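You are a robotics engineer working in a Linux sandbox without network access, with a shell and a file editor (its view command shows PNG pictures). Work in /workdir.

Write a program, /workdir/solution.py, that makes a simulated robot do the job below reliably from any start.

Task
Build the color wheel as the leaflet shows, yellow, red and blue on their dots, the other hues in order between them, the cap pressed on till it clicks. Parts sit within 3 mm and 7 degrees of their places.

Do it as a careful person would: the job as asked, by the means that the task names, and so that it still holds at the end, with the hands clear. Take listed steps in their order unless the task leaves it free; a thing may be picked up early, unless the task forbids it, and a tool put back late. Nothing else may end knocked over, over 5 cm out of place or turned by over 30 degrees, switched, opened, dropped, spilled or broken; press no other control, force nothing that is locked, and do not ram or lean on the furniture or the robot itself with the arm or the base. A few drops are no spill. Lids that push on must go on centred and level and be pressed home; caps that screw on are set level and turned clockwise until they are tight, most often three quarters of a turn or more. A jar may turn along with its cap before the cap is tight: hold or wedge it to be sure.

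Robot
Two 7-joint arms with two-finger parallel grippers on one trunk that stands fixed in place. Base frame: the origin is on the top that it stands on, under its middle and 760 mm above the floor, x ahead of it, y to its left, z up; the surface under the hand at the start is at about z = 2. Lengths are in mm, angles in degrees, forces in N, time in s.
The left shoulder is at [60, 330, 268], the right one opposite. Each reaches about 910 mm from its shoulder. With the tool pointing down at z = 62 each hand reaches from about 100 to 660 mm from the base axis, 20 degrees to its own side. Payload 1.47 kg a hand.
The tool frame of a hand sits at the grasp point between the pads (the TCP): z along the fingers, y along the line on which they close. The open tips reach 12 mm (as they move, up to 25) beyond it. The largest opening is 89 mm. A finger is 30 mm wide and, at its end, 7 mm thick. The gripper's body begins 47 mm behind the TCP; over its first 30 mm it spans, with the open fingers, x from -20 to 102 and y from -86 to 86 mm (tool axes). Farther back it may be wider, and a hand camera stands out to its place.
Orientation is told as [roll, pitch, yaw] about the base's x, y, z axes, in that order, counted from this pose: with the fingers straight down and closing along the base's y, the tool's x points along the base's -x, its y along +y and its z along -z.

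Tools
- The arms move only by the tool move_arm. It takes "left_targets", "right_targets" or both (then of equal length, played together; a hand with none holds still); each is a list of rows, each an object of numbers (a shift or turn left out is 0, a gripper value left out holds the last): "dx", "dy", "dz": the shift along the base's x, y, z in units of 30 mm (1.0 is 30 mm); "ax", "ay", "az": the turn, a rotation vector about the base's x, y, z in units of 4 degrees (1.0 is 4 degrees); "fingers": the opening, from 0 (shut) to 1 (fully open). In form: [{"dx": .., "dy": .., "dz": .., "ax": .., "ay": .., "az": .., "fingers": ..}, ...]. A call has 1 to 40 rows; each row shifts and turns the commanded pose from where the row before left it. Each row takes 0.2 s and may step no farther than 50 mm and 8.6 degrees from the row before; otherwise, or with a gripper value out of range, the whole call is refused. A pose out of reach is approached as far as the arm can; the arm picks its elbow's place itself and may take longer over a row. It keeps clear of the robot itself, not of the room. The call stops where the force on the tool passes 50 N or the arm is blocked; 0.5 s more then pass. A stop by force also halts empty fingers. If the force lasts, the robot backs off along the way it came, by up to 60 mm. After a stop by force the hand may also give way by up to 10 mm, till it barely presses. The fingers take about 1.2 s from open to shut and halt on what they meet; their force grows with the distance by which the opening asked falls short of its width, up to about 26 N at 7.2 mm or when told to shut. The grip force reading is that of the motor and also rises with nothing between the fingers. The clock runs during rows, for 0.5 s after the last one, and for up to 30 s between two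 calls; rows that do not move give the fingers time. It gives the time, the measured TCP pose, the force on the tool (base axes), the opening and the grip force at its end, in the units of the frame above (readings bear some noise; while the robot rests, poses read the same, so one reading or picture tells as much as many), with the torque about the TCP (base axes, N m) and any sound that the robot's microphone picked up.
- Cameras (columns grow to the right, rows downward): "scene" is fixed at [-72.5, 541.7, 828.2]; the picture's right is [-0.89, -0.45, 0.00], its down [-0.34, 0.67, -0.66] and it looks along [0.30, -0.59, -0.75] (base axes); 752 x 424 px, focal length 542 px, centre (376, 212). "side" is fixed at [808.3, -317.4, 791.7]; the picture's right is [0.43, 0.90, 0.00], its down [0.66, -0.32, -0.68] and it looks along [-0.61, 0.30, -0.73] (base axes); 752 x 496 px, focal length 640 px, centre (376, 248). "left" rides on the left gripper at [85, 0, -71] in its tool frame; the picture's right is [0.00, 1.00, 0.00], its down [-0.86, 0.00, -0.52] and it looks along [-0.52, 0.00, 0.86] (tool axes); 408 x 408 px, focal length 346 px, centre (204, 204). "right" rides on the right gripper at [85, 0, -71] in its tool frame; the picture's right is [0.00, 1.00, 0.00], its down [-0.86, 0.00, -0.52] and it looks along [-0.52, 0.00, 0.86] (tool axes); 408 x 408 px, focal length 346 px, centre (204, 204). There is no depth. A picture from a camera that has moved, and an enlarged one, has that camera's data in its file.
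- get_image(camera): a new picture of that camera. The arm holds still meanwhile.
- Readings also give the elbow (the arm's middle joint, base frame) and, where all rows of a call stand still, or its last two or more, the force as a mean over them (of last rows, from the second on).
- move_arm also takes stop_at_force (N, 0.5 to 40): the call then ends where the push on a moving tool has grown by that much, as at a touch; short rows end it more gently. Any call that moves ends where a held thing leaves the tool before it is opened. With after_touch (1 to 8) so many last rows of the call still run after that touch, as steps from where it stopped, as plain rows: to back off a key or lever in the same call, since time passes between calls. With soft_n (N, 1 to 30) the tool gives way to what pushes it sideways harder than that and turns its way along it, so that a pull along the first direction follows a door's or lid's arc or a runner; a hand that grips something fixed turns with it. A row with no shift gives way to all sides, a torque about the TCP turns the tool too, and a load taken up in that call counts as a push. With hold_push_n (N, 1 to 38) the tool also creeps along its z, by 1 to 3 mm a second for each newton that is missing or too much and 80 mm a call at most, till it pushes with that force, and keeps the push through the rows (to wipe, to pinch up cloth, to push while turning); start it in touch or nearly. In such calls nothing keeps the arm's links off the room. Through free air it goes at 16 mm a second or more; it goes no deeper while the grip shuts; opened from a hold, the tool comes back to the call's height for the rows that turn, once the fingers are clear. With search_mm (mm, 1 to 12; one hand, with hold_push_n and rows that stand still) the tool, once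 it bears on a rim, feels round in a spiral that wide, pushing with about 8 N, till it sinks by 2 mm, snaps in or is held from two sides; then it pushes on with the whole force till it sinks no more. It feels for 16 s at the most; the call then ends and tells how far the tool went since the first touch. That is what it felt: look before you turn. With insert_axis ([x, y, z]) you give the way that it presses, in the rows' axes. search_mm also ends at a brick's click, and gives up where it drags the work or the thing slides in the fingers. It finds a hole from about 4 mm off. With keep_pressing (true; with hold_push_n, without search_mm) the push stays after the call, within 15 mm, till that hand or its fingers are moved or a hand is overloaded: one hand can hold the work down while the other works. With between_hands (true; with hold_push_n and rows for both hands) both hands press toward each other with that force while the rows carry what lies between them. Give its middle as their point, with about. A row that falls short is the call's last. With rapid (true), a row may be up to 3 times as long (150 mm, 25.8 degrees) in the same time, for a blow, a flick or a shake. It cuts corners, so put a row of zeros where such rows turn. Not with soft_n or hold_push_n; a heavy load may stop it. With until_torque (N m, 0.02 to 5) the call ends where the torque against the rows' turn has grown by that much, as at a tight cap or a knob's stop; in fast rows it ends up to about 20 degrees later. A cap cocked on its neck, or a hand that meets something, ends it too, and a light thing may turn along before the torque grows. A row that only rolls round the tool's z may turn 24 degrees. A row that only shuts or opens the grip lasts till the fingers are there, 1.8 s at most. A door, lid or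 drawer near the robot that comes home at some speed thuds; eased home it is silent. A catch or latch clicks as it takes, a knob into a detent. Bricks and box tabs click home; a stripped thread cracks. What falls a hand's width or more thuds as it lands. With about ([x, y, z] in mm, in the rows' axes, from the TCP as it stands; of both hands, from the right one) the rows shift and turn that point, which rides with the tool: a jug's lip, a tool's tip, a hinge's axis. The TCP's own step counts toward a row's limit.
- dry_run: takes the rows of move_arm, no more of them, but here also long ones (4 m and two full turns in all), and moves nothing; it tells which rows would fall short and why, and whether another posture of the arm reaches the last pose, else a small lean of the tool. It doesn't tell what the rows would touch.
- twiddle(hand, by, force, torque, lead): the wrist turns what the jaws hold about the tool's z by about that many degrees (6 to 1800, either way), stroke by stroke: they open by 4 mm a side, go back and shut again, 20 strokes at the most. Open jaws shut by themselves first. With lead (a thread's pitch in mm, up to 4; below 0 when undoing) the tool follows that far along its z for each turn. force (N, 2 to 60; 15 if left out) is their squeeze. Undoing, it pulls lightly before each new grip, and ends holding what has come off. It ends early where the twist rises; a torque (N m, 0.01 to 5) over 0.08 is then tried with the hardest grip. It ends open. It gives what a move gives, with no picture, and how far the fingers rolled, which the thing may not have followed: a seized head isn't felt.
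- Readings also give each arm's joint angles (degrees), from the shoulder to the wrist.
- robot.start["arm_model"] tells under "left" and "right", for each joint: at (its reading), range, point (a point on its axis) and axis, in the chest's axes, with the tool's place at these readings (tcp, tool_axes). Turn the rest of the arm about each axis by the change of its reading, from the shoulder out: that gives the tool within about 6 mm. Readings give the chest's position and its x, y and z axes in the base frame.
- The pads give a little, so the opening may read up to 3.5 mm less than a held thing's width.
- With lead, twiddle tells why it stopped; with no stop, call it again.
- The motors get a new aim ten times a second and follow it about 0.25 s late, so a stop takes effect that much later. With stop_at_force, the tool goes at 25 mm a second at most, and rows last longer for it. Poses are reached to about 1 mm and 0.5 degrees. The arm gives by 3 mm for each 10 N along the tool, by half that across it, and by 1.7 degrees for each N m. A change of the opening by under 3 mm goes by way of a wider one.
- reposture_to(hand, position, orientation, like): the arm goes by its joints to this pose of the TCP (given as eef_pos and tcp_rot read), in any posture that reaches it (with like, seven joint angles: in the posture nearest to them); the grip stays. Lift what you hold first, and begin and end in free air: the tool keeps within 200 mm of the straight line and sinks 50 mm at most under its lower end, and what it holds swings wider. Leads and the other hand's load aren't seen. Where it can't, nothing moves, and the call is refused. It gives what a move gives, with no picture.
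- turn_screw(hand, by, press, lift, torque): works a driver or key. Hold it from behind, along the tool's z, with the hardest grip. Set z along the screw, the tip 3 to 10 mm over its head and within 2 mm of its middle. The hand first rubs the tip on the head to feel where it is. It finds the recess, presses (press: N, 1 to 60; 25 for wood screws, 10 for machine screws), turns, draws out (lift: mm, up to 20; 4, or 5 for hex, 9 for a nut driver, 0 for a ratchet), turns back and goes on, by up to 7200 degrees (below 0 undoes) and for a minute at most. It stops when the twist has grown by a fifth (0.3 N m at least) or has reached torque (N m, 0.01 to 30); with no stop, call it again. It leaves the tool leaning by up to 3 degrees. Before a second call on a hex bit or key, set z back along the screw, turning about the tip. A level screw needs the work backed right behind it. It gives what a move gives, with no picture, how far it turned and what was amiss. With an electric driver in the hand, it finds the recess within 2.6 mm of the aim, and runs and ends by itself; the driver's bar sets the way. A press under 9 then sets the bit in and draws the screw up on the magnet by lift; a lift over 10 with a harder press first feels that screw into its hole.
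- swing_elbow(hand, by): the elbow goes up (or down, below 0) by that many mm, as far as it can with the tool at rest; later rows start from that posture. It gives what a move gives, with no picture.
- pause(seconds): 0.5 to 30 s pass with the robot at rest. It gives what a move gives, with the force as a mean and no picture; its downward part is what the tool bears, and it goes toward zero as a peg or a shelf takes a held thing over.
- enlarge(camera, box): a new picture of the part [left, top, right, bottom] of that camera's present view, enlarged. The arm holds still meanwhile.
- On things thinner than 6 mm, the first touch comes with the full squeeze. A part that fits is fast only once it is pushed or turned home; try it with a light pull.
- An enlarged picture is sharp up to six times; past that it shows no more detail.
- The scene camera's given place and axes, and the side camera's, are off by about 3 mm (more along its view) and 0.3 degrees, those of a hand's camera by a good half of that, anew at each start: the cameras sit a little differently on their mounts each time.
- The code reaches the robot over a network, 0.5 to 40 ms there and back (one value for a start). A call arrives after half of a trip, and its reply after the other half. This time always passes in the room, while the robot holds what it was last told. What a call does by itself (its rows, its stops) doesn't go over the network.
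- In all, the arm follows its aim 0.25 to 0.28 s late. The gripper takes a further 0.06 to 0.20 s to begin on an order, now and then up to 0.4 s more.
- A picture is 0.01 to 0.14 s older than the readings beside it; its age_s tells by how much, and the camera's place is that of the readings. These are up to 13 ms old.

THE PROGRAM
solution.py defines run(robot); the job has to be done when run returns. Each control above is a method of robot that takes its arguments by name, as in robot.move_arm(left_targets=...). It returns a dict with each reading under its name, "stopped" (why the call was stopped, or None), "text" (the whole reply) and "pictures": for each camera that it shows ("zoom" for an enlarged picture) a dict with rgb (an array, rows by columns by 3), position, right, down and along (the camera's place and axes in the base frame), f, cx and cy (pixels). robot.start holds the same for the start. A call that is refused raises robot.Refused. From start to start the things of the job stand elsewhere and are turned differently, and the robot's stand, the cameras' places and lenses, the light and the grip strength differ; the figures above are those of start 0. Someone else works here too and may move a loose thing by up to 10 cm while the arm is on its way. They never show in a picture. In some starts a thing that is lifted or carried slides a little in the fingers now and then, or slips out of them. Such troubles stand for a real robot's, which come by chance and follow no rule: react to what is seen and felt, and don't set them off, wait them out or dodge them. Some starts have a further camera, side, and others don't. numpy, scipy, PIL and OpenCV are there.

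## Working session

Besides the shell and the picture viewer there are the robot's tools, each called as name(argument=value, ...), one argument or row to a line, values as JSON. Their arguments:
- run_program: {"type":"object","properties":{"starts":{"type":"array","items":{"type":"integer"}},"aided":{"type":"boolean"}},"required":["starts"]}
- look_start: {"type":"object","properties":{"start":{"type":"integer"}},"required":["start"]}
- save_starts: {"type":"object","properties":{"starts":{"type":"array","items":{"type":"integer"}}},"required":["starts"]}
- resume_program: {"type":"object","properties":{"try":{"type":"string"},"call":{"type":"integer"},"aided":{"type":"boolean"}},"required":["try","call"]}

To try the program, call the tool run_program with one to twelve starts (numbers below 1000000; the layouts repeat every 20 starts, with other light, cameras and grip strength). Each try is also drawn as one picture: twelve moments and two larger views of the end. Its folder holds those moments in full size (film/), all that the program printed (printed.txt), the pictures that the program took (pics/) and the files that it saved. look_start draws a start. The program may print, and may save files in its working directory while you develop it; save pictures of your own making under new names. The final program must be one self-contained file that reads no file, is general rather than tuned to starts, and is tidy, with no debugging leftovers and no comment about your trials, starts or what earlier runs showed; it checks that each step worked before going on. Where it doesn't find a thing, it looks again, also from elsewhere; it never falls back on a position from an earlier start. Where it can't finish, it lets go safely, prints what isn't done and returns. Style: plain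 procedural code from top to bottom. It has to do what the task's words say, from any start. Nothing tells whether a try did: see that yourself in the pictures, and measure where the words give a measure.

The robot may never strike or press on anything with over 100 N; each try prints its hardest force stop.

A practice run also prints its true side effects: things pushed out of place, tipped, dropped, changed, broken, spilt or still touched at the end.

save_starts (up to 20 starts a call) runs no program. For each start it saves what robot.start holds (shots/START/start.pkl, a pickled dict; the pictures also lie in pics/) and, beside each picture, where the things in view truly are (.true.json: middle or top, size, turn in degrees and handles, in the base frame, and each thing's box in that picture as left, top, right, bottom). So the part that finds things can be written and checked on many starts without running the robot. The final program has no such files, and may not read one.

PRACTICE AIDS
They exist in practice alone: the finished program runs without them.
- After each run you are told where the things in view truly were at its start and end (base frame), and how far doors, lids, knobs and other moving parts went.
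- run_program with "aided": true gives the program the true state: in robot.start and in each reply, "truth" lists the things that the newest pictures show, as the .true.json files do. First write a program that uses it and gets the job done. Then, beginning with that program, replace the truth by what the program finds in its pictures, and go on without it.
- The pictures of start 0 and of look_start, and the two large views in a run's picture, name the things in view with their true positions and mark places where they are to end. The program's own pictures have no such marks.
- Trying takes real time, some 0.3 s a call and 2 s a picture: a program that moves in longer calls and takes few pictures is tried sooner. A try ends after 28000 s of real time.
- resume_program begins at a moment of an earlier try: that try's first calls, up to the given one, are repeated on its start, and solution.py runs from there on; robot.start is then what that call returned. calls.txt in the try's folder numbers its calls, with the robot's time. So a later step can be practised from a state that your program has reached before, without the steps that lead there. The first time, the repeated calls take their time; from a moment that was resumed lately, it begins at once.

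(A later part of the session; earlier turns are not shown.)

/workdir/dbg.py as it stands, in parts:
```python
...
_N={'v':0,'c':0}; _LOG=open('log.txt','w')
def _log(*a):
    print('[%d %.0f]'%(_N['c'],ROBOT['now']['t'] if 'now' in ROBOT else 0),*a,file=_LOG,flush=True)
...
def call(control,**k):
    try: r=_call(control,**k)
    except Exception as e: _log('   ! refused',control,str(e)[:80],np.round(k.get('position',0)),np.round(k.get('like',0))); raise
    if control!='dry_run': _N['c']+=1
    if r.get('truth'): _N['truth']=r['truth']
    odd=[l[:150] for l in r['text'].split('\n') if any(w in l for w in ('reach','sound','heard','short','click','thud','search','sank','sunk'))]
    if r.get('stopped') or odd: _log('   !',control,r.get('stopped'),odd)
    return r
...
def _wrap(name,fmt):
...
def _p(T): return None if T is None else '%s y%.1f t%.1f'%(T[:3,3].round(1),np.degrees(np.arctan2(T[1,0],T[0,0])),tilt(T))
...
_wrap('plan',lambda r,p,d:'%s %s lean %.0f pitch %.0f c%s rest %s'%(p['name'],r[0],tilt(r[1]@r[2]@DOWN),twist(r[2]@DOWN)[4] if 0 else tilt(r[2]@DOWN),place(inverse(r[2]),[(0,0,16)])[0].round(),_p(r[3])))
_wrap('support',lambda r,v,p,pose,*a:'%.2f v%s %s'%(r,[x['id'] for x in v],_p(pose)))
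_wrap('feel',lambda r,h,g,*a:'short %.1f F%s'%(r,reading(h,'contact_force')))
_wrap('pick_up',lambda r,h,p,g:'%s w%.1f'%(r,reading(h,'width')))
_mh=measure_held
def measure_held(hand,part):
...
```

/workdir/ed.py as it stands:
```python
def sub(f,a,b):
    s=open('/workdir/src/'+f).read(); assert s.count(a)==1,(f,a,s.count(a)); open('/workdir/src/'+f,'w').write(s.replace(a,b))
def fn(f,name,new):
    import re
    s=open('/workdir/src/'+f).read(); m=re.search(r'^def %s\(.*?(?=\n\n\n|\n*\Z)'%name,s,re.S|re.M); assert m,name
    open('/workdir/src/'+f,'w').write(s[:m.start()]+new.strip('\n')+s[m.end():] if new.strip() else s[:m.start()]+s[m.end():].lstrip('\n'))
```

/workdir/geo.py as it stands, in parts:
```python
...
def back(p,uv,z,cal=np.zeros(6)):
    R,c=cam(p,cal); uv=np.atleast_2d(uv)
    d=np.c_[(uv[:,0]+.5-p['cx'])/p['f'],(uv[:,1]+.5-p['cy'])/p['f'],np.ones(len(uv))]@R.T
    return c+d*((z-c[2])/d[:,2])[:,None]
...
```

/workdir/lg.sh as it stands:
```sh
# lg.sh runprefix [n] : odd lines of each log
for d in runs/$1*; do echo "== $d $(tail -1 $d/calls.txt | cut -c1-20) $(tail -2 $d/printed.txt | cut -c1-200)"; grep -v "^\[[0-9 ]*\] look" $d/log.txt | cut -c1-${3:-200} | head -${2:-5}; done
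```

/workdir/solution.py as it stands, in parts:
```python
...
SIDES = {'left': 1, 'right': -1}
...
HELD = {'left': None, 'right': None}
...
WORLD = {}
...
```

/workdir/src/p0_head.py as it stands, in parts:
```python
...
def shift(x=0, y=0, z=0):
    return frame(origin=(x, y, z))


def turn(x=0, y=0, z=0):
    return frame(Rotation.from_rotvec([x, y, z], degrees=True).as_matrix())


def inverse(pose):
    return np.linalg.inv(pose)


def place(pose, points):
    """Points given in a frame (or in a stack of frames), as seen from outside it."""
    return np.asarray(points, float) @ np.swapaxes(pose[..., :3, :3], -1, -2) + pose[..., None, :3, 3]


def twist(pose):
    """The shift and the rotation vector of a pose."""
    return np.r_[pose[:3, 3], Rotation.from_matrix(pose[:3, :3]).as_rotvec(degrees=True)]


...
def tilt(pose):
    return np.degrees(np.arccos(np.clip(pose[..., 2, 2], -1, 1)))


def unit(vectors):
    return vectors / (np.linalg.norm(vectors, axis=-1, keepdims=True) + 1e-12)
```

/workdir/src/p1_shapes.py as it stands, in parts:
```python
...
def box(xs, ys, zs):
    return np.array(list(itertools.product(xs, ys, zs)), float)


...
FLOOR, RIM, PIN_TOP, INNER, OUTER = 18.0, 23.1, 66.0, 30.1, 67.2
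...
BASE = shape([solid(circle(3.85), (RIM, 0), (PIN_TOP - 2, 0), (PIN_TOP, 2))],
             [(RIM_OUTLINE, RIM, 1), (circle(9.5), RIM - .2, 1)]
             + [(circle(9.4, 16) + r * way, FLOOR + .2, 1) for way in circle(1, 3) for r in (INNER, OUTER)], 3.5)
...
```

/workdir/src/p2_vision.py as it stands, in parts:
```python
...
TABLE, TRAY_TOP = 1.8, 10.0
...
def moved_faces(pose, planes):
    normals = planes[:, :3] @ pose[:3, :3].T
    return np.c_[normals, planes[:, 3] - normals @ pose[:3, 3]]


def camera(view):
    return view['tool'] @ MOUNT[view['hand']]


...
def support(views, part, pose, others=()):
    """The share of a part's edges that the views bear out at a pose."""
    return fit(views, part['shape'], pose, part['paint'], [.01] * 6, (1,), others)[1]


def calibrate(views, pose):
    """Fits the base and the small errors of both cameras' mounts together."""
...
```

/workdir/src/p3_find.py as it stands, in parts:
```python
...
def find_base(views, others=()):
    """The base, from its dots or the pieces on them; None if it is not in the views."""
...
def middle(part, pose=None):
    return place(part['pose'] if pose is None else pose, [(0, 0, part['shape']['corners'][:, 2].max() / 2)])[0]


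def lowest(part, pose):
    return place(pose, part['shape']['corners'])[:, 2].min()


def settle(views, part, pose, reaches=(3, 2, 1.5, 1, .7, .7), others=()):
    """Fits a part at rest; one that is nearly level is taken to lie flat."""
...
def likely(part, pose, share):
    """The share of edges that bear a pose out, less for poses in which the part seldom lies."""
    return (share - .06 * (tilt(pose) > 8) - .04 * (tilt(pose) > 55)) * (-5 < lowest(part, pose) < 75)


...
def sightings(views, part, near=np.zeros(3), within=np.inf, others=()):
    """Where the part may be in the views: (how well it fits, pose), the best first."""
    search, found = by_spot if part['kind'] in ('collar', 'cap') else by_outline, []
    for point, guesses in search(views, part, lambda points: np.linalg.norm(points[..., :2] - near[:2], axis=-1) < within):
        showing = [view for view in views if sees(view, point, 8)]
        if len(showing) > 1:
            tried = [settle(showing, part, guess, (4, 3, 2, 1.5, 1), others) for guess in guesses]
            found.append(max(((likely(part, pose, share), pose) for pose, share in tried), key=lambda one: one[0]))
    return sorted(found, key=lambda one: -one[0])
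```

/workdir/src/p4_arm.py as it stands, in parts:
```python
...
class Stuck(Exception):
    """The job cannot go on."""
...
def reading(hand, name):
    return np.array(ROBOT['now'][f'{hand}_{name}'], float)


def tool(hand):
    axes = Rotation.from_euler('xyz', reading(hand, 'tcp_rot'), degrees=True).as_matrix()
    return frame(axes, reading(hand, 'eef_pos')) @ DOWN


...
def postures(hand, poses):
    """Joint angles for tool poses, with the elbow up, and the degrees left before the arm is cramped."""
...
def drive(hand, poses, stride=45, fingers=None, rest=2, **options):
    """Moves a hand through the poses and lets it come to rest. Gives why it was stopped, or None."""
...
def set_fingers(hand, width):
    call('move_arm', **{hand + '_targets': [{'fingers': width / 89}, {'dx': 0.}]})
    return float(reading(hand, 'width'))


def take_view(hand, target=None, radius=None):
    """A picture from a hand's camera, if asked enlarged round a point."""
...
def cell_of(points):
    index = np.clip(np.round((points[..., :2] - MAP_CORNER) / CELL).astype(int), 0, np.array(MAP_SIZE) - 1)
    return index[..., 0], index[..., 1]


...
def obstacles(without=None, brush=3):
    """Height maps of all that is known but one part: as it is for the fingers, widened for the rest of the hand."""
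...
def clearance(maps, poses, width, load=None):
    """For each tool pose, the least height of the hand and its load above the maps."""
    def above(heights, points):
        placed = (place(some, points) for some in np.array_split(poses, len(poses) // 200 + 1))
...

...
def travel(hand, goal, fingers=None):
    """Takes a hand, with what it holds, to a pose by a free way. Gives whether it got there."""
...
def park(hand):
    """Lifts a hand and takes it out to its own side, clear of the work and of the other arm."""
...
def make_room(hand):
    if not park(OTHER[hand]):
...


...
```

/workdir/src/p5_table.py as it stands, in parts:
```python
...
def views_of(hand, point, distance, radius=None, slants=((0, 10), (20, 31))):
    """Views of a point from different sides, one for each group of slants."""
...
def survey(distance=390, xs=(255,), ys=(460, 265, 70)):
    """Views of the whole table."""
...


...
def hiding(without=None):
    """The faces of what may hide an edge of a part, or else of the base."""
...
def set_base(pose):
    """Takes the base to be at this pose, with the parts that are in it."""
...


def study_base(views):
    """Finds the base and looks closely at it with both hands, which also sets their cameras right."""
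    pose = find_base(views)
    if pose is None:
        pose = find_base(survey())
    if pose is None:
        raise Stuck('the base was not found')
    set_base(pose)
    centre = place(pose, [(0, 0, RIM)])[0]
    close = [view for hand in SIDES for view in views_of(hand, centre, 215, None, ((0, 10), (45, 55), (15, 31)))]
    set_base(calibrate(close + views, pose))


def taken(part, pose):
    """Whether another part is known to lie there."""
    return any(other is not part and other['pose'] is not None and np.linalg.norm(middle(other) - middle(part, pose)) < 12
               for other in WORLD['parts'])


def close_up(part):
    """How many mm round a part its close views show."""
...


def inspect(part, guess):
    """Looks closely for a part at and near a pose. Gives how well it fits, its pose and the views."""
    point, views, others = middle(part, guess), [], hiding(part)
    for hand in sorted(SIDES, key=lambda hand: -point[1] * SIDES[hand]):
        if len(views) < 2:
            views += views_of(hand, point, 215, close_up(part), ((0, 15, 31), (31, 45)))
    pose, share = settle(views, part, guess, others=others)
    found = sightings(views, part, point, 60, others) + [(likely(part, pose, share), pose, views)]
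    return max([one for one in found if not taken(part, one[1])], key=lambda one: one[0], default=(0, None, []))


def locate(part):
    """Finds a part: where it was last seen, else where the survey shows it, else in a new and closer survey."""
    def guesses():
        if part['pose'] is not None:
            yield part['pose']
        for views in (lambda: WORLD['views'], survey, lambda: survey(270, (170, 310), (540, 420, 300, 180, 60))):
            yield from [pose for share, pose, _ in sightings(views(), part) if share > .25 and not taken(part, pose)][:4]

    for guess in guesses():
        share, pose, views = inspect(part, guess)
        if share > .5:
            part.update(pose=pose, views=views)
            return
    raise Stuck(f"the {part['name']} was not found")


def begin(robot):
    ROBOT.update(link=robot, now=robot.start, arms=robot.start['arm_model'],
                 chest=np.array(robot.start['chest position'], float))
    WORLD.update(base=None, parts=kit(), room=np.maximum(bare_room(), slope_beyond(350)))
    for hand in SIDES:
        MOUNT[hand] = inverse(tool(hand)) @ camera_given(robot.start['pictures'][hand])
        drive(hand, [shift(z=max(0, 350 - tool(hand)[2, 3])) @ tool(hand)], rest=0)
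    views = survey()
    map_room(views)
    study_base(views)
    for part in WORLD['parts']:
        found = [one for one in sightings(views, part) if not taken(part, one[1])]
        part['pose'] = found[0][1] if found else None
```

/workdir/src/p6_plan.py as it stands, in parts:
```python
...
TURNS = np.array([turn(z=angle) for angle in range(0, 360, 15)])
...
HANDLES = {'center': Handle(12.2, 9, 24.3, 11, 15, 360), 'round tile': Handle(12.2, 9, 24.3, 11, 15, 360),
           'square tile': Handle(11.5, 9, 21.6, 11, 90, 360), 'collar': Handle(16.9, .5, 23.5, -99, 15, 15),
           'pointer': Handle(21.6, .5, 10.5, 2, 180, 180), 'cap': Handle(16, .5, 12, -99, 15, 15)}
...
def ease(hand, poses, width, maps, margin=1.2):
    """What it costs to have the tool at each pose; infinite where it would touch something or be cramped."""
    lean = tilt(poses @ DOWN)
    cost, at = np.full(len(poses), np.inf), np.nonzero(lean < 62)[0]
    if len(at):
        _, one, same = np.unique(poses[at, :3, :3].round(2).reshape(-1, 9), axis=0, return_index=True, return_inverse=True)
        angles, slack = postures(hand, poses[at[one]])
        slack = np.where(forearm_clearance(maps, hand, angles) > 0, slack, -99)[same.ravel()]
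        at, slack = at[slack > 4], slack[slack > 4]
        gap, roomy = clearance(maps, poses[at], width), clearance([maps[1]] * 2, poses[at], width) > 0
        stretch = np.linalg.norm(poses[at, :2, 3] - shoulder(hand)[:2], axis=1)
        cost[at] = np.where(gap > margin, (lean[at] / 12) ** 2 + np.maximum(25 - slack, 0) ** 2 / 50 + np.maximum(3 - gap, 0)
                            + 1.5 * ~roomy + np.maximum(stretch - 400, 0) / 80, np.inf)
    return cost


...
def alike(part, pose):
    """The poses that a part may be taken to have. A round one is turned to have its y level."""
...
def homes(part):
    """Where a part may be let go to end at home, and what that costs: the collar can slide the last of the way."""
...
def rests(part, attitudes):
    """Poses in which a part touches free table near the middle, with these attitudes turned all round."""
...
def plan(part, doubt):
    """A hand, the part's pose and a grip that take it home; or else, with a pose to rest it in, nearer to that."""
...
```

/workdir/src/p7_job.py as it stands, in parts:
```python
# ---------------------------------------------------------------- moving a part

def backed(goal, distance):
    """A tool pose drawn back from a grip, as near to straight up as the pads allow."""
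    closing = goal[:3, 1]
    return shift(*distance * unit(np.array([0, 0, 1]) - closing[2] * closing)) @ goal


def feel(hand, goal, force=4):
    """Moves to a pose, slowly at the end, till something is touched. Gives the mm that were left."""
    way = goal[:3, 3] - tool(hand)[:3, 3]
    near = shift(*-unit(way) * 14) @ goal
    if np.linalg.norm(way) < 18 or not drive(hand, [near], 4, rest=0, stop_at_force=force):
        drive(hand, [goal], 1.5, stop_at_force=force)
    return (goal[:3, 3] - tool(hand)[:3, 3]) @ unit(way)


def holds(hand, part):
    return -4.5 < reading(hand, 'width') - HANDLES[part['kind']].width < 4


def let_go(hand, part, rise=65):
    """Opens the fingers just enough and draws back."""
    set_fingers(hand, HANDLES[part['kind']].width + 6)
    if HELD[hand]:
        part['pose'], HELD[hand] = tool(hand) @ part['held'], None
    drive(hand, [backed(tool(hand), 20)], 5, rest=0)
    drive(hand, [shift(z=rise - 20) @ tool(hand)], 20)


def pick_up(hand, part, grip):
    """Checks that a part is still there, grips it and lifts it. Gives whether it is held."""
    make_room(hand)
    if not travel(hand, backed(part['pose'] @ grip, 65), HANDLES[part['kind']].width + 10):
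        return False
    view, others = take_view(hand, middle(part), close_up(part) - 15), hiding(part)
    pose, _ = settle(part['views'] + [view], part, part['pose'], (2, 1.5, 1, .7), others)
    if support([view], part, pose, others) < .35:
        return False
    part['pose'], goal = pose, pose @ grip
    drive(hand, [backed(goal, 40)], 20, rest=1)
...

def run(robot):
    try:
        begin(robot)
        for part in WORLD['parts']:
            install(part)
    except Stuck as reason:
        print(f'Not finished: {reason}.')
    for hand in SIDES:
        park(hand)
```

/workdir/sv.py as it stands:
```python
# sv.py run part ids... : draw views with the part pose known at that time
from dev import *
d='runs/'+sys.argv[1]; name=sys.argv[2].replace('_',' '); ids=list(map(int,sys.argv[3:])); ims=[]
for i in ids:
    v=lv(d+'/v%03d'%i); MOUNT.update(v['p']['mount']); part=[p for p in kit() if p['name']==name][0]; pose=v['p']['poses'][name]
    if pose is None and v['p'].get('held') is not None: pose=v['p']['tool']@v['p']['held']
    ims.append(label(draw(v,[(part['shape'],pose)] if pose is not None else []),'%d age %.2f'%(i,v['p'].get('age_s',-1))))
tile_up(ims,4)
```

```bash
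cd /workdir && python - <<'E'
from ed import *
fn('p3_find.py','likely','''
def footing(part, pose):
    """The mm by which a part would sink into the table, a tray or the base, and by which it would float above them."""
    corners = place(pose, part['shape']['corners'])[:, None] + box((-3, 3), (-3, 3), (0,))
    ground = WORLD['room'][cell_of(corners)]
    ground[ground > TRAY_TOP + 2] = TABLE
    ground[np.linalg.norm(corners[..., :2] - WORLD['base'][:2, 3], axis=-1) < 88] = TABLE + FLOOR
    depth = ground - corners[..., 2]
    return max(depth.min(1).max(), 0), max(-depth.max(), 0)


def misplacement(part, pose):
    """The mm and the degrees by which a pose is off the part's home."""
    home, period = WORLD['base'] @ part['home'], HANDLES[part['kind']].alike
    off = min((inverse(home) @ one for one in alike(part, pose)), key=tilt)
    yaw = (np.degrees(np.arctan2(off[1, 0], off[0, 0])) + period / 2) % period - period / 2
    return np.linalg.norm(off[:3, 3]), max(tilt(off), abs(yaw) * (period > 15))


def at_home(part, pose):
    distance, angle = misplacement(part, pose)
    return distance < 2.4 and angle < 5


def rated(part, pose, share):
    """A pose with the share of edges that bear it out, less if the part would hardly lie so."""
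    if at_home(part, pose):
        return share + .08, pose
    sunk, afloat = footing(part, pose)
    doubt = .06 * (tilt(pose) > 8) + .04 * (tilt(pose) > 55) + .04 * max(sunk - 1.5, 0) + np.clip(.01 * (afloat - 2), 0, .12)
    return (share - doubt) * (afloat < 70), shift(z=sunk) @ pose
''')
sub('p3_find.py','''            tried = [settle(showing, part, guess, (4, 3, 2, 1.5, 1), others) for guess in guesses]
            found.append(max(((likely(part, pose, share), pose) for pose, share in tried), key=lambda one: one[0]))
''','''            tried = [rated(part, *settle(showing, part, guess, (4, 3, 2, 1.5, 1), others)) for guess in guesses]
            found.append(max(tried, key=lambda one: one[0]))
''')
sub('p6_plan.py',"np.maximum(stretch - 400, 0) / 80","np.maximum(stretch - 400, 0) / 60")
fn('p5_table.py','study_base','''
def study_base(hands, views):
    """Finds the base in the views, or else in a new survey, and gives close views of it."""
    pose = find_base(views)
    if pose is None:
        pose = find_base(survey())
    if pose is None:
        raise Stuck('the base was not found')
    set_base(pose)
    centre = place(pose, [(0, 0, RIM)])[0]
    return [view for hand in hands for view in views_of(hand, centre, 215, None, ((0, 10), (45, 55), (15, 31)))]


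def follow_base(hand):
    """Finds the base anew with one hand's camera."""
    close = study_base([hand], views_of(hand, WORLD['base'][:3, 3], 390))
    set_base(fit(close, BASE, WORLD['base'], None, (5, 5, .5, .2, .2, 4), others=hiding())[0])
''')
sub('p5_table.py',"middle(part, pose)) < 12","middle(part, pose)) < 10")
fn('p5_table.py','inspect','''
def inspect(part, guess):
    """Looks closely for a part at and near a pose. Gives how well it fits, its pose and the views."""
    point, views, others = middle(part, guess), [], hiding(part)
    for hand in sorted(SIDES, key=lambda hand: np.linalg.norm(tool(hand)[:2, 3] - point[:2]) - point[1] * SIDES[hand]):
        if len(views) < 2:
            views += views_of(hand, point, 215, close_up(part), ((0, 10), (31, 45)))
    found = [rated(part, *settle(views, part, guess, others=others))]
    if found[0][0] < .8:
        found += sightings(views, part, point, 60, others)
    return max([(*one, views) for one in found if not taken(part, one[1])], key=lambda one: one[0], default=(0, None, []))


def likely_poses(views, part):
    return [pose for share, pose in sightings(views, part) if share > .2 and not taken(part, pose)][:4]
''')
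fn('p5_table.py','locate','''
def locate(part):
    """Finds a part: where it was last seen, else where the survey shows it, else in new and closer surveys."""
    best = (0, None, []) if part['pose'] is None else inspect(part, part['pose'])
    for views in (lambda: WORLD['views'], resurvey, lambda: survey(270, (170, 310), (540, 420, 300, 180, 60))):
        if best[0] > .6:
            break
        for guess in likely_poses(views(), part):
            if best[0] <= .6:
                best = max(best, inspect(part, guess), key=lambda one: one[0])
        if best[0] > .42:
            break
    if best[0] < .33:
        raise Stuck(f"the {part['name']} was not found")
    _, part['pose'], part['views'] = best


def note_parts(views):
    """Notes where the views show the parts that are still to go in."""
    loose = [part for part in WORLD['parts'] if not part['done']]
    for part in loose:
        part['pose'] = None
    for part in loose:
        part['pose'] = next(iter(likely_poses(views, part)), None)


def resurvey():
    """Looks over the whole table again, for things may have been moved."""
    follow_base('left')
    note_parts(survey())
    return WORLD['views']
''')
sub('p5_table.py','''    study_base(views)
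    for part in WORLD['parts']:
        found = [one for one in sightings(views, part) if not taken(part, one[1])]
        part['pose'] = found[0][1] if found else None
''','''    close = study_base(SIDES, views)
    set_base(calibrate(close + views, WORLD['base']))
    note_parts(views)
''')
open('src/p7_job.py','w').write('''# ---------------------------------------------------------------- moving a part

def backed(goal, distance):
    """A tool pose drawn back from a grip, as near to straight up as the pads allow."""
    closing = goal[:3, 1]
    return shift(*distance * unit(np.array([0, 0, 1]) - closing[2] * closing)) @ goal


def feel(hand, goal, force=4):
    """Moves to a pose, slowly at the end, till something is touched. Gives the mm that were left."""
    way = goal[:3, 3] - tool(hand)[:3, 3]
    near = shift(*-unit(way) * 14) @ goal
    if np.linalg.norm(way) < 18 or not drive(hand, [near], 4, rest=0, stop_at_force=force):
        drive(hand, [goal], 1.5, stop_at_force=force)
    return (goal[:3, 3] - tool(hand)[:3, 3]) @ unit(way)


def holds(hand, part):
    return -4.5 < reading(hand, 'width') - HANDLES[part['kind']].width < 4


def carried(hand):
    """The pose of the part in a hand."""
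    return tool(hand) @ HELD[hand]['held']


def let_go(hand, part):
    """Opens the fingers just enough and draws back."""
    if holds(hand, part) or reading(hand, 'width') > 2:
        set_fingers(hand, max(HANDLES[part['kind']].width, reading(hand, 'width')) + 6)
    if HELD[hand]:
        part['pose'], HELD[hand] = carried(hand), None
    drive(hand, [backed(tool(hand), 20)], 5, rest=0)
    drive(hand, [shift(z=45) @ tool(hand)], 20)


def pick_up(hand, part, grip):
    """Checks that a part is still there, grips it and lifts it. Gives whether it is held."""
    make_room(hand)
    if not travel(hand, backed(part['pose'] @ grip, 65), HANDLES[part['kind']].width + 10):
        part['failed'].append(hand)
        return False
    view, others = take_view(hand, middle(part), close_up(part) - 15), hiding(part)
    pose, _ = settle(part['views'] + [view], part, part['pose'], (2, 1.5, 1, .7), others)
    if support([view], part, pose, others) < .5 * support(part['views'], part, pose, others):
        return False
    part['pose'] = shift(z=footing(part, pose)[0]) @ pose
    goal = part['pose'] @ grip
    drive(hand, [backed(goal, 40)], 20, rest=1)
    short = feel(hand, goal)
    if short > 1.5:
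        drive(hand, [backed(tool(hand), 1)])
    if short < 6:
        set_fingers(hand, 0)
    if not holds(hand, part):
        let_go(hand, part)
        return False
    part.update(held=inverse(tool(hand)) @ part['pose'], origin=part['pose'], pose=None)
    HELD[hand] = part
    drive(hand, [backed(tool(hand), 14)], 4, rest=0)
    drive(hand, [shift(z=max(85 - lowest(part, carried(hand)), 0)) @ tool(hand)], 20, rest=1)
    return True


def measure_held(hand, part):
    """Looks how a part sits in the fingers. Gives whether it was seen there."""
    view, pads = take_view(hand, middle(part, carried(hand)), close_up(part) - 20), tool(hand) @ shift(z=20)
    if not holds(hand, part):
        return False
    best = (None, 0)
    slides = itertools.product((0, -7, 7), (0, 5), (0, -20, 20))
    for along, down, pitch in sorted(slides, key=np.count_nonzero):
        guess = pads @ shift(along, 0, down) @ turn(y=pitch) @ inverse(pads) @ carried(hand)
        pose, share = fit([view], part['shape'], guess, part['paint'], (3, 1.5, 3, 2, 6, 8), axes=pads)
        best = max(best, (pose, share - .05 * np.count_nonzero((along, down, pitch))), key=lambda one: one[1])
        if best[1] > .6:
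            break
    if best[1] > .35:
        part['held'] = inverse(tool(hand)) @ best[0]
    return best[1] > .35


def base_in_place(hand, part):
    """Whether a hand over the base sees it where it was."""
    others = hiding() + [moved_faces(carried(hand), planes) for planes in part['shape']['faces']]
    pose, share = fit([take_view(hand)], BASE, WORLD['base'], None, (2, 2, .5, .2, .2, 1.5), (3, 2, 1.5, 1, 1), others)
    off = twist(inverse(WORLD['base']) @ pose)
    return share > .5 and np.linalg.norm(off[:2]) < 1.1 and abs(off[5]) < .9


def hover(hand, part, targets):
    """Carries a part over the easiest of the targets, turned in any way that leaves it alike. Gives that one, or None."""
    handle, maps = HANDLES[part['kind']], obstacles(brush=1)
    spins = TURNS[::handle.alike // 15]
    poses = np.concatenate([target @ spins for target, _ in targets])
    tools = poses @ inverse(part['held'])
    costs = ease(hand, tools, handle.width + 6, maps, -1) + np.repeat([extra for _, extra in targets], len(spins))
    costs += np.abs(postures(hand, tools)[0][:, 6] - reading(hand, 'joint angles')[6]) / 200
    for index in costs.argsort()[:5]:
        if np.isfinite(costs[index]) and travel(hand, shift(z=PIN_TOP + 20 - lowest(part, poses[index])) @ tools[index]):
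            return poses[index]
    return None


def line_up(hand, part, wanted):
    """Brings a held part to a pose by sight, coming from above. Gives whether it is still seen in the fingers."""
    for tries in range(4):
        goal = wanted @ inverse(part['held'])
        if tries == 0:
            drive(hand, [shift(z=max(tool(hand)[2, 3] - goal[2, 3], 0)) @ goal], rest=0)
        drive(hand, [goal], 5, stop_at_force=4)
        if not measure_held(hand, part):
            return False
        off = twist(inverse(wanted) @ carried(hand))
        if np.linalg.norm(off[:2]) < .7 + .15 * tries and abs(off[2]) < 3 and np.linalg.norm(off[3:]) < 2:
            break
    return True


def lower(hand, target):
    """Lowers a held part by touch. Gives the mm that it stays above the target."""
    feel(hand, shift(z=target[2, 3] - 1.5 - carried(hand)[2, 3]) @ tool(hand))
    return carried(hand)[2, 3] - target[2, 3]


def put_aside(hand, part, poses):
    """Sets a held part down at one of the poses, or else back where it was picked up."""
    target = hover(hand, part, [(pose, 0) for pose in poses] + [(part['origin'], 30)])
    if target is None:
        raise Stuck(f"no place was found for the {part['name']}")
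    if measure_held(hand, part):
        line_up(hand, part, shift(z=10) @ target)
    if holds(hand, part):
        lower(hand, shift(z=-4) @ target)
    let_go(hand, part)


def put_home(hand, part):
    """Takes a held part to its place in the wheel and lowers it there. Gives whether it went in."""
    on_pin = not part['home'][:2, 3].any()
    for tries in range(4):
        target, held = hover(hand, part, homes(part)), part['held']
        if target is None or not measure_held(hand, part):
            return False
        slide = twist(inverse(held) @ part['held'])
        if tries < 2 and not base_in_place(hand, part):
            follow_base(OTHER[hand])
            make_room(hand)
        elif tries > 1 or np.linalg.norm(slide) < 5:
            entry = WORLD['base'][2, 3] + (PIN_TOP if on_pin else RIM) + 4 - target[2, 3]
            if not line_up(hand, part, shift(z=entry) @ target):
                return False
            high = lower(hand, target)
            if part['kind'] == 'cap':
                press_cap(hand, part)
                return True
            if high < (entry - 12 if on_pin else 2.5):
                return True
            drive(hand, [shift(z=entry + 15 - high) @ tool(hand)], 5)
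    return False


def press_cap(hand, part):
    for force in (8, 15, 25, 35):
        drive(hand, [shift(z=-12) @ tool(hand)], 1, stop_at_force=force)


def install(part):
    """Brings a part home, trying anew till it is seen to be there."""
    for attempt in range(10):
        if attempt in (4, 7):
            resurvey()
        locate(part)
        if at_home(part, part['pose']):
            part['done'] = True
            return
        hand, part['pose'], grip, rest = plan(part, 2 * max(attempt - 1, 0))
        if not pick_up(hand, part, grip):
            continue
        if rest is not None:
            put_aside(hand, part, [rest])
        elif put_home(hand, part) or not holds(hand, part):
            let_go(hand, part)
        else:
            put_aside(hand, part, np.concatenate(rests(part, [np.eye(4), part['origin']])))
    raise Stuck(f"the {part['name']} could not be put in its place")


def run(robot):
    try:
        begin(robot)
        for part in WORLD['parts']:
            install(part)
    except Stuck as reason:
        print(f'Not finished: {reason}.')
    for hand in SIDES:
        park(hand)
''')
s=open('dbg.py').read()
s=s[:s.index("_mh=measure_held")]+'''_mh=measure_held; _fit=fit
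def fit(*a,**k):
    r=_fit(*a,**k); _N['fit']=r; _N['fits']=_N.get('fits',0)+1; return r
def measure_held(hand,part):
    b=part['held'].copy(); n=_N.get('fits',0); r=_mh(hand,part); T=shift(z=20)
    _log('held v%d'%_N['v'],r,'w%.1f'%reading(hand,'width'),'s%.2f n%d'%(_N['fit'][1],_N['fits']-n),'moved',twist(inverse(T)@part['held']@inverse(b)@T).round(1),'off',twist(inverse(WORLD['base']@part['home'])@carried(hand)).round(1)); return r
_wrap('base_in_place',lambda r,h,p:'%s %.2f %s'%(r,_N['fit'][1],twist(inverse(WORLD['base'])@_N['fit'][0]).round(1)))
_wrap('follow_base',lambda r,h:'%s %.2f'%(_p(WORLD['base']),_N['fit'][1]))
_wrap('locate',lambda r,p:'%s %.1f mm %.1f deg %s'%(p['name'],*misplacement(p,p['pose']),twist(inverse(WORLD['base']@p['home'])@p['pose']).round(1)[:5] if misplacement(p,p['pose'])[0]<20 else ''))
_wrap('hover',lambda r,h,p,t:None if r is not None else 'NONE gap %s'%[clearance(obstacles(),(x@inverse(p['held']))[None],HANDLES[p['kind']].width+6).round(1) for x,_ in t[:3]])
_wrap('lower',lambda r,h,t:'high %.1f'%r)
_wrap('put_aside',lambda r,h,p,t:_p(p['pose']))
_wrap('resurvey',lambda r:'')
_wrap('note_parts',lambda r,v:'missing %s'%[p['name'] for p in WORLD['parts'] if p['pose'] is None])
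_wrap('install',lambda r,p:'DONE '+p['name'])
'''
s=s.replace("""    if r.get('stopped') or odd: _log('   !',control,r.get('stopped'),odd)""","""    st=r.get('stopped') or ''
    if (st and 'as much as was asked' not in st) or odd or _N.get('all'): _log('   !',control,st[:110],odd,_N.get('all') and [(h,reading(h,'eef_pos'),reading(h,'contact_force')) for h in SIDES if HELD[h]],_N.get('all') and [x for x in r if x[:4] not in ('left','righ')])""")
s=s.replace("_wrap('support',lambda r,v,p,pose,*a:'%.2f v%s %s'%(r,[x['id'] for x in v],_p(pose)))","_wrap('support',lambda r,v,p,pose,*a:'%.2f v%s %s'%(r,[x['id'] for x in v],_p(pose)) if len(v)==1 else None)")
s=s.replace("_wrap('feel',lambda r,h,g,*a:'short %.1f F%s'%(r,reading(h,'contact_force')))","_wrap('feel',lambda r,h,g,*a:None if HELD[h] or r<1 else 'short %.1f F%s'%(r,reading(h,'contact_force')))")
s+='''_pc=press_cap
def press_cap(*a):
    _N['all']=1; r=_pc(*a); _N['all']=0; return r
'''
open('dbg.py','w').write(s)
open('x2.py','w').write('''
def run(robot):
    try:
        begin(robot)
        for part in WORLD['parts'][-3:]:
            install(part)
    except Stuck as reason:
        print(f'Not finished: {reason}.')
    for hand in SIDES:
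        park(hand)
''')
E
python build.py dbg.py x2.py
```

```text
1463 lines
```

run_program(
  starts=[3,7,15,17],
  aided=true,
)

```text
start 3: the program ran to its end; ended at 1027 s after 741 calls; force stops 0; side effects: none; picture: runs/016_start3/film.png
truly, at the start (base frame, mm): color wheel base middle [267.0, 60.0, 35.0], turned -90.0 degrees; yellow tile middle [267.0, 315.0, 23.0], turned -90.0 degrees; amber tile middle [325.0, 260.0, 21.0], turned -98.0 degrees; orange tile middle [209.0, 370.0, 23.0], turned 90.0 degrees; vermilion tile middle [337.0, 445.0, 21.0], turned 172.0 degrees; red tile middle [163.0, 223.0, 17.0], turned -131.0 degrees; magenta tile middle [325.0, 370.0, 21.0], turned -105.0 degrees; violet tile middle [209.0, 425.0, 23.0], turned -90.0 degrees; indigo tile middle [267.0, 370.0, 21.0], turned -98.0 degrees; blue tile middle [325.0, 315.0, 23.0], turned 80.0 degrees; teal tile middle [202.0, 295.0, 21.0], turned 79.0 degrees; green tile middle [267.0, 260.0, 23.0], turned 90.0 degrees; lime tile middle [267.0, 456.0, 21.0], turned -138.0 degrees; yellow center piece middle [265.0, -163.0, 23.0], turned -90.0 degrees; red center piece middle [323.0, -163.0, 23.0], turned -90.0 degrees; blue center piece middle [207.0, -163.0, 23.0], turned -90.0 degrees
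truly, at the end (base frame, mm): color wheel base middle [268.0, 60.0, 35.0], turned -90.0 degrees; yellow tile middle [267.0, 315.0, 23.0], turned -90.0 degrees; amber tile middle [325.0, 260.0, 21.0], turned -98.0 degrees; orange tile middle [209.0, 370.0, 23.0], turned 90.0 degrees; vermilion tile middle [337.0, 445.0, 21.0], turned 172.0 degrees; red tile middle [163.0, 223.0, 17.0], turned -131.0 degrees; magenta tile middle [325.0, 370.0, 21.0], turned -105.0 degrees; violet tile middle [209.0, 425.0, 23.0], turned -90.0 degrees; indigo tile middle [267.0, 370.0, 21.0], turned -98.0 degrees; blue tile middle [325.0, 315.0, 23.0], turned 80.0 degrees; teal tile middle [202.0, 295.0, 21.0], turned 79.0 degrees; green tile middle [267.0, 260.0, 23.0], turned 90.0 degrees; lime tile middle [267.0, 456.0, 21.0], turned -138.0 degrees; yellow center piece middle [265.0, -163.0, 23.0], turned -90.0 degrees; red center piece middle [323.0, -163.0, 23.0], turned -90.0 degrees; blue center piece middle [207.0, -163.0, 23.0], turned -90.0 degrees
Not finished: no grip was found for the pointer.

start 7: the program ran to its end; ended at 341 s after 245 calls; force stops 0; side effects: wheel pointer is still touched; picture: runs/016_start7/film.png
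truly, at the start (base frame, mm): color wheel base middle [243.0, -23.0, 35.0], turned -80.0 degrees; yellow tile middle [267.0, 265.0, 23.0], turned -90.0 degrees; amber tile middle [325.0, 210.0, 21.0], turned -98.0 degrees; orange tile middle [165.0, 330.0, 18.0], turned -89.0 degrees; vermilion tile middle [325.0, 375.0, 21.0], turned -80.0 degrees; red tile middle [167.0, 190.0, 19.0], turned -71.0 degrees; magenta tile middle [325.0, 320.0, 21.0], turned -105.0 degrees; violet tile middle [200.0, 397.0, 23.0], turned -6.0 degrees; indigo tile middle [267.0, 320.0, 21.0], turned -98.0 degrees; blue tile middle [325.0, 265.0, 23.0], turned 80.0 degrees; teal tile middle [209.0, 265.0, 21.0], turned -80.0 degrees; green tile middle [267.0, 210.0, 23.0], turned 90.0 degrees; lime tile middle [267.0, 375.0, 21.0], turned 80.0 degrees; yellow center piece middle [265.0, -213.0, 23.0], turned -90.0 degrees; red center piece middle [323.0, -213.0, 23.0], turned -90.0 degrees; blue center piece middle [182.0, -207.0, 23.0], turned 108.0 degrees
truly, at the end (base frame, mm): color wheel base middle [243.0, -23.0, 35.0], turned -80.0 degrees; yellow tile middle [267.0, 265.0, 23.0], turned -90.0 degrees; amber tile middle [325.0, 210.0, 21.0], turned -98.0 degrees; orange tile middle [165.0, 330.0, 18.0], turned -89.0 degrees; vermilion tile middle [325.0, 375.0, 21.0], turned -80.0 degrees; red tile middle [167.0, 190.0, 19.0], turned -71.0 degrees; magenta tile middle [325.0, 320.0, 21.0], turned -105.0 degrees; violet tile middle [200.0, 397.0, 23.0], turned -6.0 degrees; indigo tile middle [267.0, 320.0, 21.0], turned -98.0 degrees; blue tile middle [325.0, 265.0, 23.0], turned 80.0 degrees; teal tile middle [209.0, 265.0, 21.0], turned -80.0 degrees; green tile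 middle [267.0, 210.0, 23.0], turned 90.0 degrees; lime tile middle [267.0, 375.0, 21.0], turned 80.0 degrees; yellow center piece middle [265.0, -213.0, 23.0], turned -90.0 degrees; red center piece middle [323.0, -213.0, 23.0], turned -90.0 degrees; blue center piece middle [182.0, -207.0, 23.0], turned 108.0 degrees
Not finished: no place was found for the pointer.

start 15: the program ran to its end; ended at 156 s after 84 calls; force stops 0; side effects: wheel collar is still touched; picture: runs/016_start15/film.png
truly, at the start (base frame, mm): color wheel base middle [267.0, 60.0, 35.0], turned -90.0 degrees; yellow tile middle [267.0, 315.0, 23.0], turned -90.0 degrees; amber tile middle [339.0, 251.0, 21.0], turned 119.0 degrees; orange tile middle [209.0, 370.0, 23.0], turned 90.0 degrees; vermilion tile middle [325.0, 425.0, 21.0], turned -80.0 degrees; red tile middle [183.0, 219.0, 19.0], turned -53.0 degrees; magenta tile middle [325.0, 370.0, 21.0], turned -105.0 degrees; violet tile middle [189.0, 438.0, 23.0], turned -42.0 degrees; indigo tile middle [267.0, 370.0, 21.0], turned -98.0 degrees; blue tile middle [325.0, 315.0, 23.0], turned 80.0 degrees; teal tile middle [209.0, 315.0, 21.0], turned -80.0 degrees; green tile middle [267.0, 260.0, 23.0], turned 90.0 degrees; lime tile middle [259.0, 461.0, 19.0], turned 39.0 degrees; yellow center piece middle [265.0, -163.0, 23.0], turned -90.0 degrees; red center piece middle [303.0, -80.0, 15.0], turned 17.0 degrees; blue center piece middle [207.0, -163.0, 23.0], turned -90.0 degrees
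truly, at the end (base frame, mm): color wheel base middle [267.0, 60.0, 35.0], turned -90.0 degrees; yellow tile middle [267.0, 315.0, 23.0], turned -90.0 degrees; amber tile middle [339.0, 251.0, 21.0], turned 119.0 degrees; orange tile middle [209.0, 370.0, 23.0], turned 90.0 degrees; vermilion tile middle [325.0, 425.0, 21.0], turned -80.0 degrees; red tile middle [183.0, 219.0, 19.0], turned -53.0 degrees; magenta tile middle [325.0, 370.0, 21.0], turned -105.0 degrees; violet tile middle [189.0, 438.0, 23.0], turned -42.0 degrees; indigo tile middle [267.0, 370.0, 21.0], turned -98.0 degrees; blue tile middle [325.0, 315.0, 23.0], turned 80.0 degrees; teal tile middle [209.0, 315.0, 21.0], turned -80.0 degrees; green tile middle [267.0, 260.0, 23.0], turned 90.0 degrees; lime tile middle [259.0, 461.0, 19.0], turned 39.0 degrees; yellow center piece middle [265.0, -163.0, 23.0], turned -90.0 degrees; red center piece middle [303.0, -80.0, 15.0], turned 17.0 degrees; blue center piece middle [207.0, -163.0, 23.0], turned -90.0 degrees
Not finished: no place was found for the collar.

start 17: the program ran to its end; ended at 1220 s after 589 calls; force stops 0; side effects: none; picture: runs/016_start17/film.png
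truly, at the start (base frame, mm): color wheel base middle [268.0, -194.0, 35.0], turned -89.0 degrees; yellow tile middle [267.0, 65.0, 23.0], turned -90.0 degrees; amber tile middle [363.0, -31.0, 18.0], turned -107.0 degrees; orange tile middle [209.0, 120.0, 23.0], turned 90.0 degrees; vermilion tile middle [331.0, 192.0, 21.0], turned -96.0 degrees; red tile middle [185.0, -35.0, 17.0], turned -81.0 degrees; magenta tile middle [342.0, 125.0, 21.0], turned 96.0 degrees; violet tile middle [162.0, 182.0, 18.0], turned 75.0 degrees; indigo tile middle [267.0, 120.0, 21.0], turned -98.0 degrees; blue tile middle [325.0, 65.0, 23.0], turned 80.0 degrees; teal tile middle [208.0, 23.0, 21.0], turned -9.0 degrees; green tile middle [290.0, -28.0, 20.0], turned 33.0 degrees; lime tile middle [267.0, 175.0, 21.0], turned 80.0 degrees; yellow center piece middle [268.0, -346.0, 20.0], turned -88.0 degrees; red center piece middle [316.0, -435.0, 23.0], turned 179.0 degrees; blue center piece middle [207.0, -413.0, 23.0], turned -90.0 degrees
truly, at the end (base frame, mm): color wheel base middle [268.0, -194.0, 35.0], turned -89.0 degrees; yellow tile middle [267.0, 65.0, 23.0], turned -90.0 degrees; amber tile middle [363.0, -31.0, 18.0], turned -107.0 degrees; orange tile middle [209.0, 120.0, 23.0], turned 90.0 degrees; vermilion tile middle [331.0, 192.0, 21.0], turned -96.0 degrees; red tile middle [185.0, -35.0, 17.0], turned -81.0 degrees; magenta tile middle [342.0, 125.0, 21.0], turned 96.0 degrees; violet tile middle [162.0, 182.0, 18.0], turned 75.0 degrees; indigo tile middle [267.0, 120.0, 21.0], turned -98.0 degrees; blue tile middle [325.0, 65.0, 23.0], turned 80.0 degrees; teal tile middle [208.0, 23.0, 21.0], turned -9.0 degrees; green tile middle [290.0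, -28.0, 20.0], turned 33.0 degrees; lime tile middle [267.0, 175.0, 21.0], turned 80.0 degrees; yellow center piece middle [268.0, -346.0, 20.0], turned -88.0 degrees; red center piece middle [316.0, -435.0, 23.0], turned 179.0 degrees; blue center piece middle [207.0, -413.0, 23.0], turned -90.0 degrees
Not finished: the collar could not be put in its place.
```

```bash
cd /workdir; sh lg.sh 016_start7 45 170; sh lg.sh 016_start15 14 200
```

```text
== runs/016_start7 245 340.7 s move_arm Not finished: no place was found for the pointer.
[43 56] map_room trays ['[ 267.3 -271.5   11.3] y0.2 t0.3', '[267.  294.1  11.1] y0.1 t0.2'] (3.8s)
[65 86] calibrate [243.3 -23.2   2.3] y10.2 t0.1 share 0.93 L [ 86.3   1.2 -69.8] R [ 83.7  -1.1 -70.8] (1.1s)
[65 86] note_parts missing [] (44.2s)
[71 126] inspect collar 0.81 [ 271.6 -305.8   11. ] y-4.8 t1.2 mid [ 271.9 -305.9   22.8] v[19, 20]  (2.8s)
[71 126] locate collar 284.4 mm 1.3 deg  (2.8s)
[71 126] plan collar right lean 16 pitch 15 c[10.  0. 15.] rest None (2.0s)
[75 134] support 0.79 v[21] [ 272.  -305.7   10.3] y161.4 t0.1 
[81 144] pick_up True w15.6 
[84 148] held v22 True w15.6 s0.64 n1 moved [-2.1  0.   4.3 -0.2  2.8  0.6] off [  -1.5   -2.1   57.3    2.9    2.3 -150.5]
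[85 148] base_in_place True 0.94 [ 0.1  0.6  0.   0.1 -0.   0.1] 
[88 150] held v24 True w15.6 s0.63 n1 moved [-0.6 -0.1  1.  -0.2  2.6  0.6] off [  -1.2    0.    46.     2.6    2.1 -150.4]
[90 151] held v25 True w15.6 s0.67 n1 moved [ 0.1 -0.1  0.  -0.2  0.5  0.1] off [   0.2   -0.6   46.9    0.2    0.7 -150.1]
[91 152] lower high 39.1 
[95 156] held v26 True w15.6 s0.65 n1 moved [-0.3  0.   0.1  0.  -0.3  0. ] off [  -0.4   -0.7   60.2   -0.1   -0.3 -150.1]
[96 156] base_in_place True 0.94 [-0.1  0.2 -0.1  0.   0.1  0.1] 
[99 158] held v28 True w15.6 s0.66 n1 moved [ 0.2 -0.  -0.2  0.  -0.1 -0.1] off [   0.5   -0.1   46.1   -0.3    0.3 -150. ]
[100 160] lower high 39.1 
[104 163] held v29 True w15.6 s0.65 n1 moved [ 0.  -0.  -0.  -0.   0.4 -0. ] off [  -0.5    0.4   60.1    0.2    0.7 -150. ]
[107 166] held v30 True w15.6 s0.63 n1 moved [-0.1  0.   0.1  0.1 -0.1 -0.2] off [  -1.2   -0.    47.7   -0.1   -0.1 -149.8]
[109 167] held v31 True w15.6 s0.67 n1 moved [ 0.1 -0.1 -0.1 -0.1 -0.2  0.4] off [   0.9   -0.3   46.1   -0.1   -0.5 -150.1]
[111 168] held v32 True w15.6 s0.64 n1 moved [ 0.   0.1  0.   0.1  0.2 -0.3] off [   0.9    0.8   47.1   -0.1   -0.  -149.9]
[113 169] held v33 True w15.6 s0.65 n1 moved [-0.1 -0.   0.  -0.  -0.1  0.2] off [  -0.3   -1.3   47.2   -0.1   -0.2 -150.1]
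[114 170] lower high 38.1 
[118 174] held v34 True w15.6 s0.30 n18 moved [ 0.  -0.1 -0.1 -0.2 -0.4  0.5] off [   0.3   -0.4   60.4   -0.2   -1.  -150.4]
[121 176] held v35 True w15.6 s0.64 n1 moved [-0.2  0.1  0.4  0.2  0.6 -0.5] off [   0.2   -0.    46.4    0.1    1.2 -149.7]
[122 178] lower high 38.7 
[126 182] held v36 True w15.6 s0.66 n1 moved [ 0.1  0.2 -0.1  0.2 -0.4 -0.7] off [-124.7  -55.    60.5   -0.8    0.1 -174.5]
[129 187] held v37 True w15.6 s0.67 n1 moved [-0.   0.2  0.1  0.1  1.  -0.3] off [-123.2  -54.5  -15.4    1.1    1.2 -175.2]
[131 188] held v38 True w15.6 s0.69 n1 moved [-0.  -0.1 -0.  -0.1 -0.4 -0. ] off [-124.7  -53.8  -13.4   -0.7   -0.3 -175.2]
[133 189] held v39 True w15.6 s0.68 n1 moved [-0.   0.   0.  -0.   0.3 -0.1] off [-124.9  -55.5  -14.3    0.4    0.1 -175. ]
[134 192] lower high 1.0 
[137 196] put_aside [130.3 -99.8  -1.6] y-164.8 t0.3 
[141 203] travel right False to [169.  -62.4 113.3] y45.0 t166.2 at [144.3 -95.  125.9] y-165.1 t158.8 q [  58.  -23.   -0.  156.   16.   63. -146.] want [ 65. -14.   0. 
[144 208] inspect collar 0.64 [131.6 -98.    1.4] y-170.5 t0.0 mid [131.6 -98.   13.2] v[40, 41]  (4.4s)
[144 208] locate collar 136.6 mm 0.1 deg  (4.4s)
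[144 208] plan collar left lean 15 pitch 15 c[-1.  0. 17.] rest None (2.2s)
[152 225] support 0.75 v[42] [131.5 -98.2  -0.2] y158.6 t0.0 
[158 235] pick_up True w16.9 
[161 238] held v43 True w16.9 s0.62 n1 moved [ 1.2 -0.1 -0.  -0.6  0.1  2.3] off [  0.9  -0.4  60.    0.    1.9 177.7]
[162 238] base_in_place True 0.93 [ 0.5 -0.2  0.1  0.  -0.  -0. ] 
[165 241] held v45 True w16.9 s0.60 n1 moved [ 0.1  0.  -0.  -0.1 -1.3 -0.2] off [   0.6    0.4   47.2   -2.2    0.3 -179.9]
[167 246] lower high 0.9 
[177 262] inspect collar 0.83 [243.  -22.8  25.1] y-168.8 t0.0 mid [243.  -22.8  36.9] v[46, 47]  
[177 262] locate collar 0.6 mm 0.1 deg [-0.2  0.4 -0.3 -0.1  0.1] 
[177 262] install DONE collar (14.8s)
== runs/016_start15 83 155.5 s move_arm Not finished: no place was found for the collar.
[43 55] map_room trays ['[ 266.6 -222.5    8.6] y-0.1 t0.2', '[267.6 342.3  13.1] y-0.0 t0.6'] (3.9s)
[65 90] calibrate [267.   60.    2.2] y-0.1 t0.1 share 0.92 L [ 86.5   0.7 -70.3] R [ 86.   -0.2 -72.3] (1.1s)
[65 90] note_parts missing [] (43.1s)
[71 130] inspect collar 0.64 [ 241.6 -337.6   10.6] y93.0 t90.8 mid [ 241.4 -349.4   10.4] v[19, 20]  (1.6s)
[71 130] locate collar 422.7 mm 89.2 deg  (1.6s)
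[71 130] plan collar right lean 44 pitch 135 c[-9.  0. 23.] rest [203.2 -62.5  10.6] y-42.0 t90.8 (4.1s)
[75 142] support 0.72 v[21] [ 241.7 -337.6   10.3] y-31.5 t90.8 
[81 152] pick_up True w15.9 
[81 152]    ! refused reposture_to it found no way there; nothing moved [ 191. -128.  117.] [ 33. -19.   0. 158.  30.  67. -66.]
[81 152] travel right False to [198.5 -57.8 117.2] y134.4 t136.1 at [ 242.9 -345.2  117.4] y-89.4 t136.1 q [ 36. -29.   0. 168. -34.  75. 146.] want [  36.  -15.    0.  159.   54.   58. -137.] 
[81 152] hover NONE gap [array([-272.4]), array([-23.3])] 
```

```bash
cd /workdir && sh lg.sh 016_start7 70 200 | tail -n +47; python sv.py 016_start7 collar 19 20 21 22 24 25 37 40 41 42 43 45
```

```text
[186 278] inspect pointer 0.81 [ 267.2 -348.2   17.1] y0.1 t0.1 mid [ 267.2 -348.2   22.5] v[48, 49]  
[186 278] locate pointer 327.6 mm 10.1 deg  
[186 278] plan pointer left lean 0 pitch 0 c[ 0.  0. 11.] rest None 
[194 290] support 0.83 v[50] [ 266.9 -348.2   17. ] y0.1 t0.1 
[200 299] pick_up True w21.8 
[203 303] held v51 True w21.8 s0.70 n1 moved [-1.  -0.6  1.   0.3  0.7  0.1] off [ 0.7 -0.6 35.5 -0.1  0.6 -0.2]
[204 303] base_in_place True 0.95 [-0.3  0.  -0.   0.  -0.  -0. ] 
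[207 305] held v53 True w21.8 s0.68 n1 moved [-0.1 -0.   0.3  0.1 -0.2  0. ] off [ 0.9 -1.2 23.5 -0.3 -0.6 -0.3]
[209 306] held v54 True w21.8 s0.67 n1 moved [-0.5  0.   0.4  0.2 -0.2 -0. ] off [ 0.9  0.5 21.7 -0.1 -0.   0.2]
[211 308] held v55 True w21.8 s0.68 n1 moved [-0.  -0.   0.1 -0.  -0.1  0. ] off [-0.2  0.4 23.9  0.2 -0.1 -0.1]
[212 309] lower high 17.0 
[216 312] held v56 True w21.8 s0.69 n1 moved [ 0.2  0.  -0.2  0.2  0.1  0. ] off [ 0.2  0.2 37.  -0.  -0.1 -0.1]
[217 312] base_in_place True 0.95 [-0.  -0.3  0.   0.  -0.   0. ] 
[220 315] held v58 True w21.8 s0.69 n1 moved [-0.1 -0.   0.1 -0.1 -0.1 -0. ] off [ 0.7  0.2 23.5  0.   0.3  0.4]
[222 316] held v59 True w21.8 s0.69 n1 moved [ 0.2 -0.  -0.2  0.   0.1 -0. ] off [-0.7 -0.9 23.2 -0.4 -0.2 -0.1]
[224 317] held v60 True w21.8 s0.71 n1 moved [-0.1  0.   0.   0.2  0.   0. ] off [-0.6 -0.8 23.1 -0.1 -0.1 -0.1]
[225 318] lower high 17.4 
[229 322] held v61 True w21.8 s0.68 n1 moved [ 0.1 -0.  -0.1 -0.  -0.3  0. ] off [-0.3  0.  36.4 -0.1 -0.4 -0.1]
[232 324] held v62 True w21.8 s0.71 n1 moved [-0.1 -0.   0.2 -0.1 -0.1 -0. ] off [-0.1 -0.5 22.6  0.  -0.4  0.4]
[233 325] lower high 16.4 
[237 329] held v63 True w21.8 s0.68 n1 moved [ 0.  -0.   0.8  0.3 -1.1 -0. ] off [ 0.2 -0.1 35.3 -0.4 -1.1 -0.1]
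[240 331] held v64 True w21.8 s0.70 n1 moved [-0.3  0.   0.2  0.  -0.   0. ] off [-0.1 -0.5 23.5  0.3  0.2 -0.1]
[241 332] lower high 16.1 
[242 334] hover NONE gap [array([4.1]), array([-808.4]), array([4.1])] 
```

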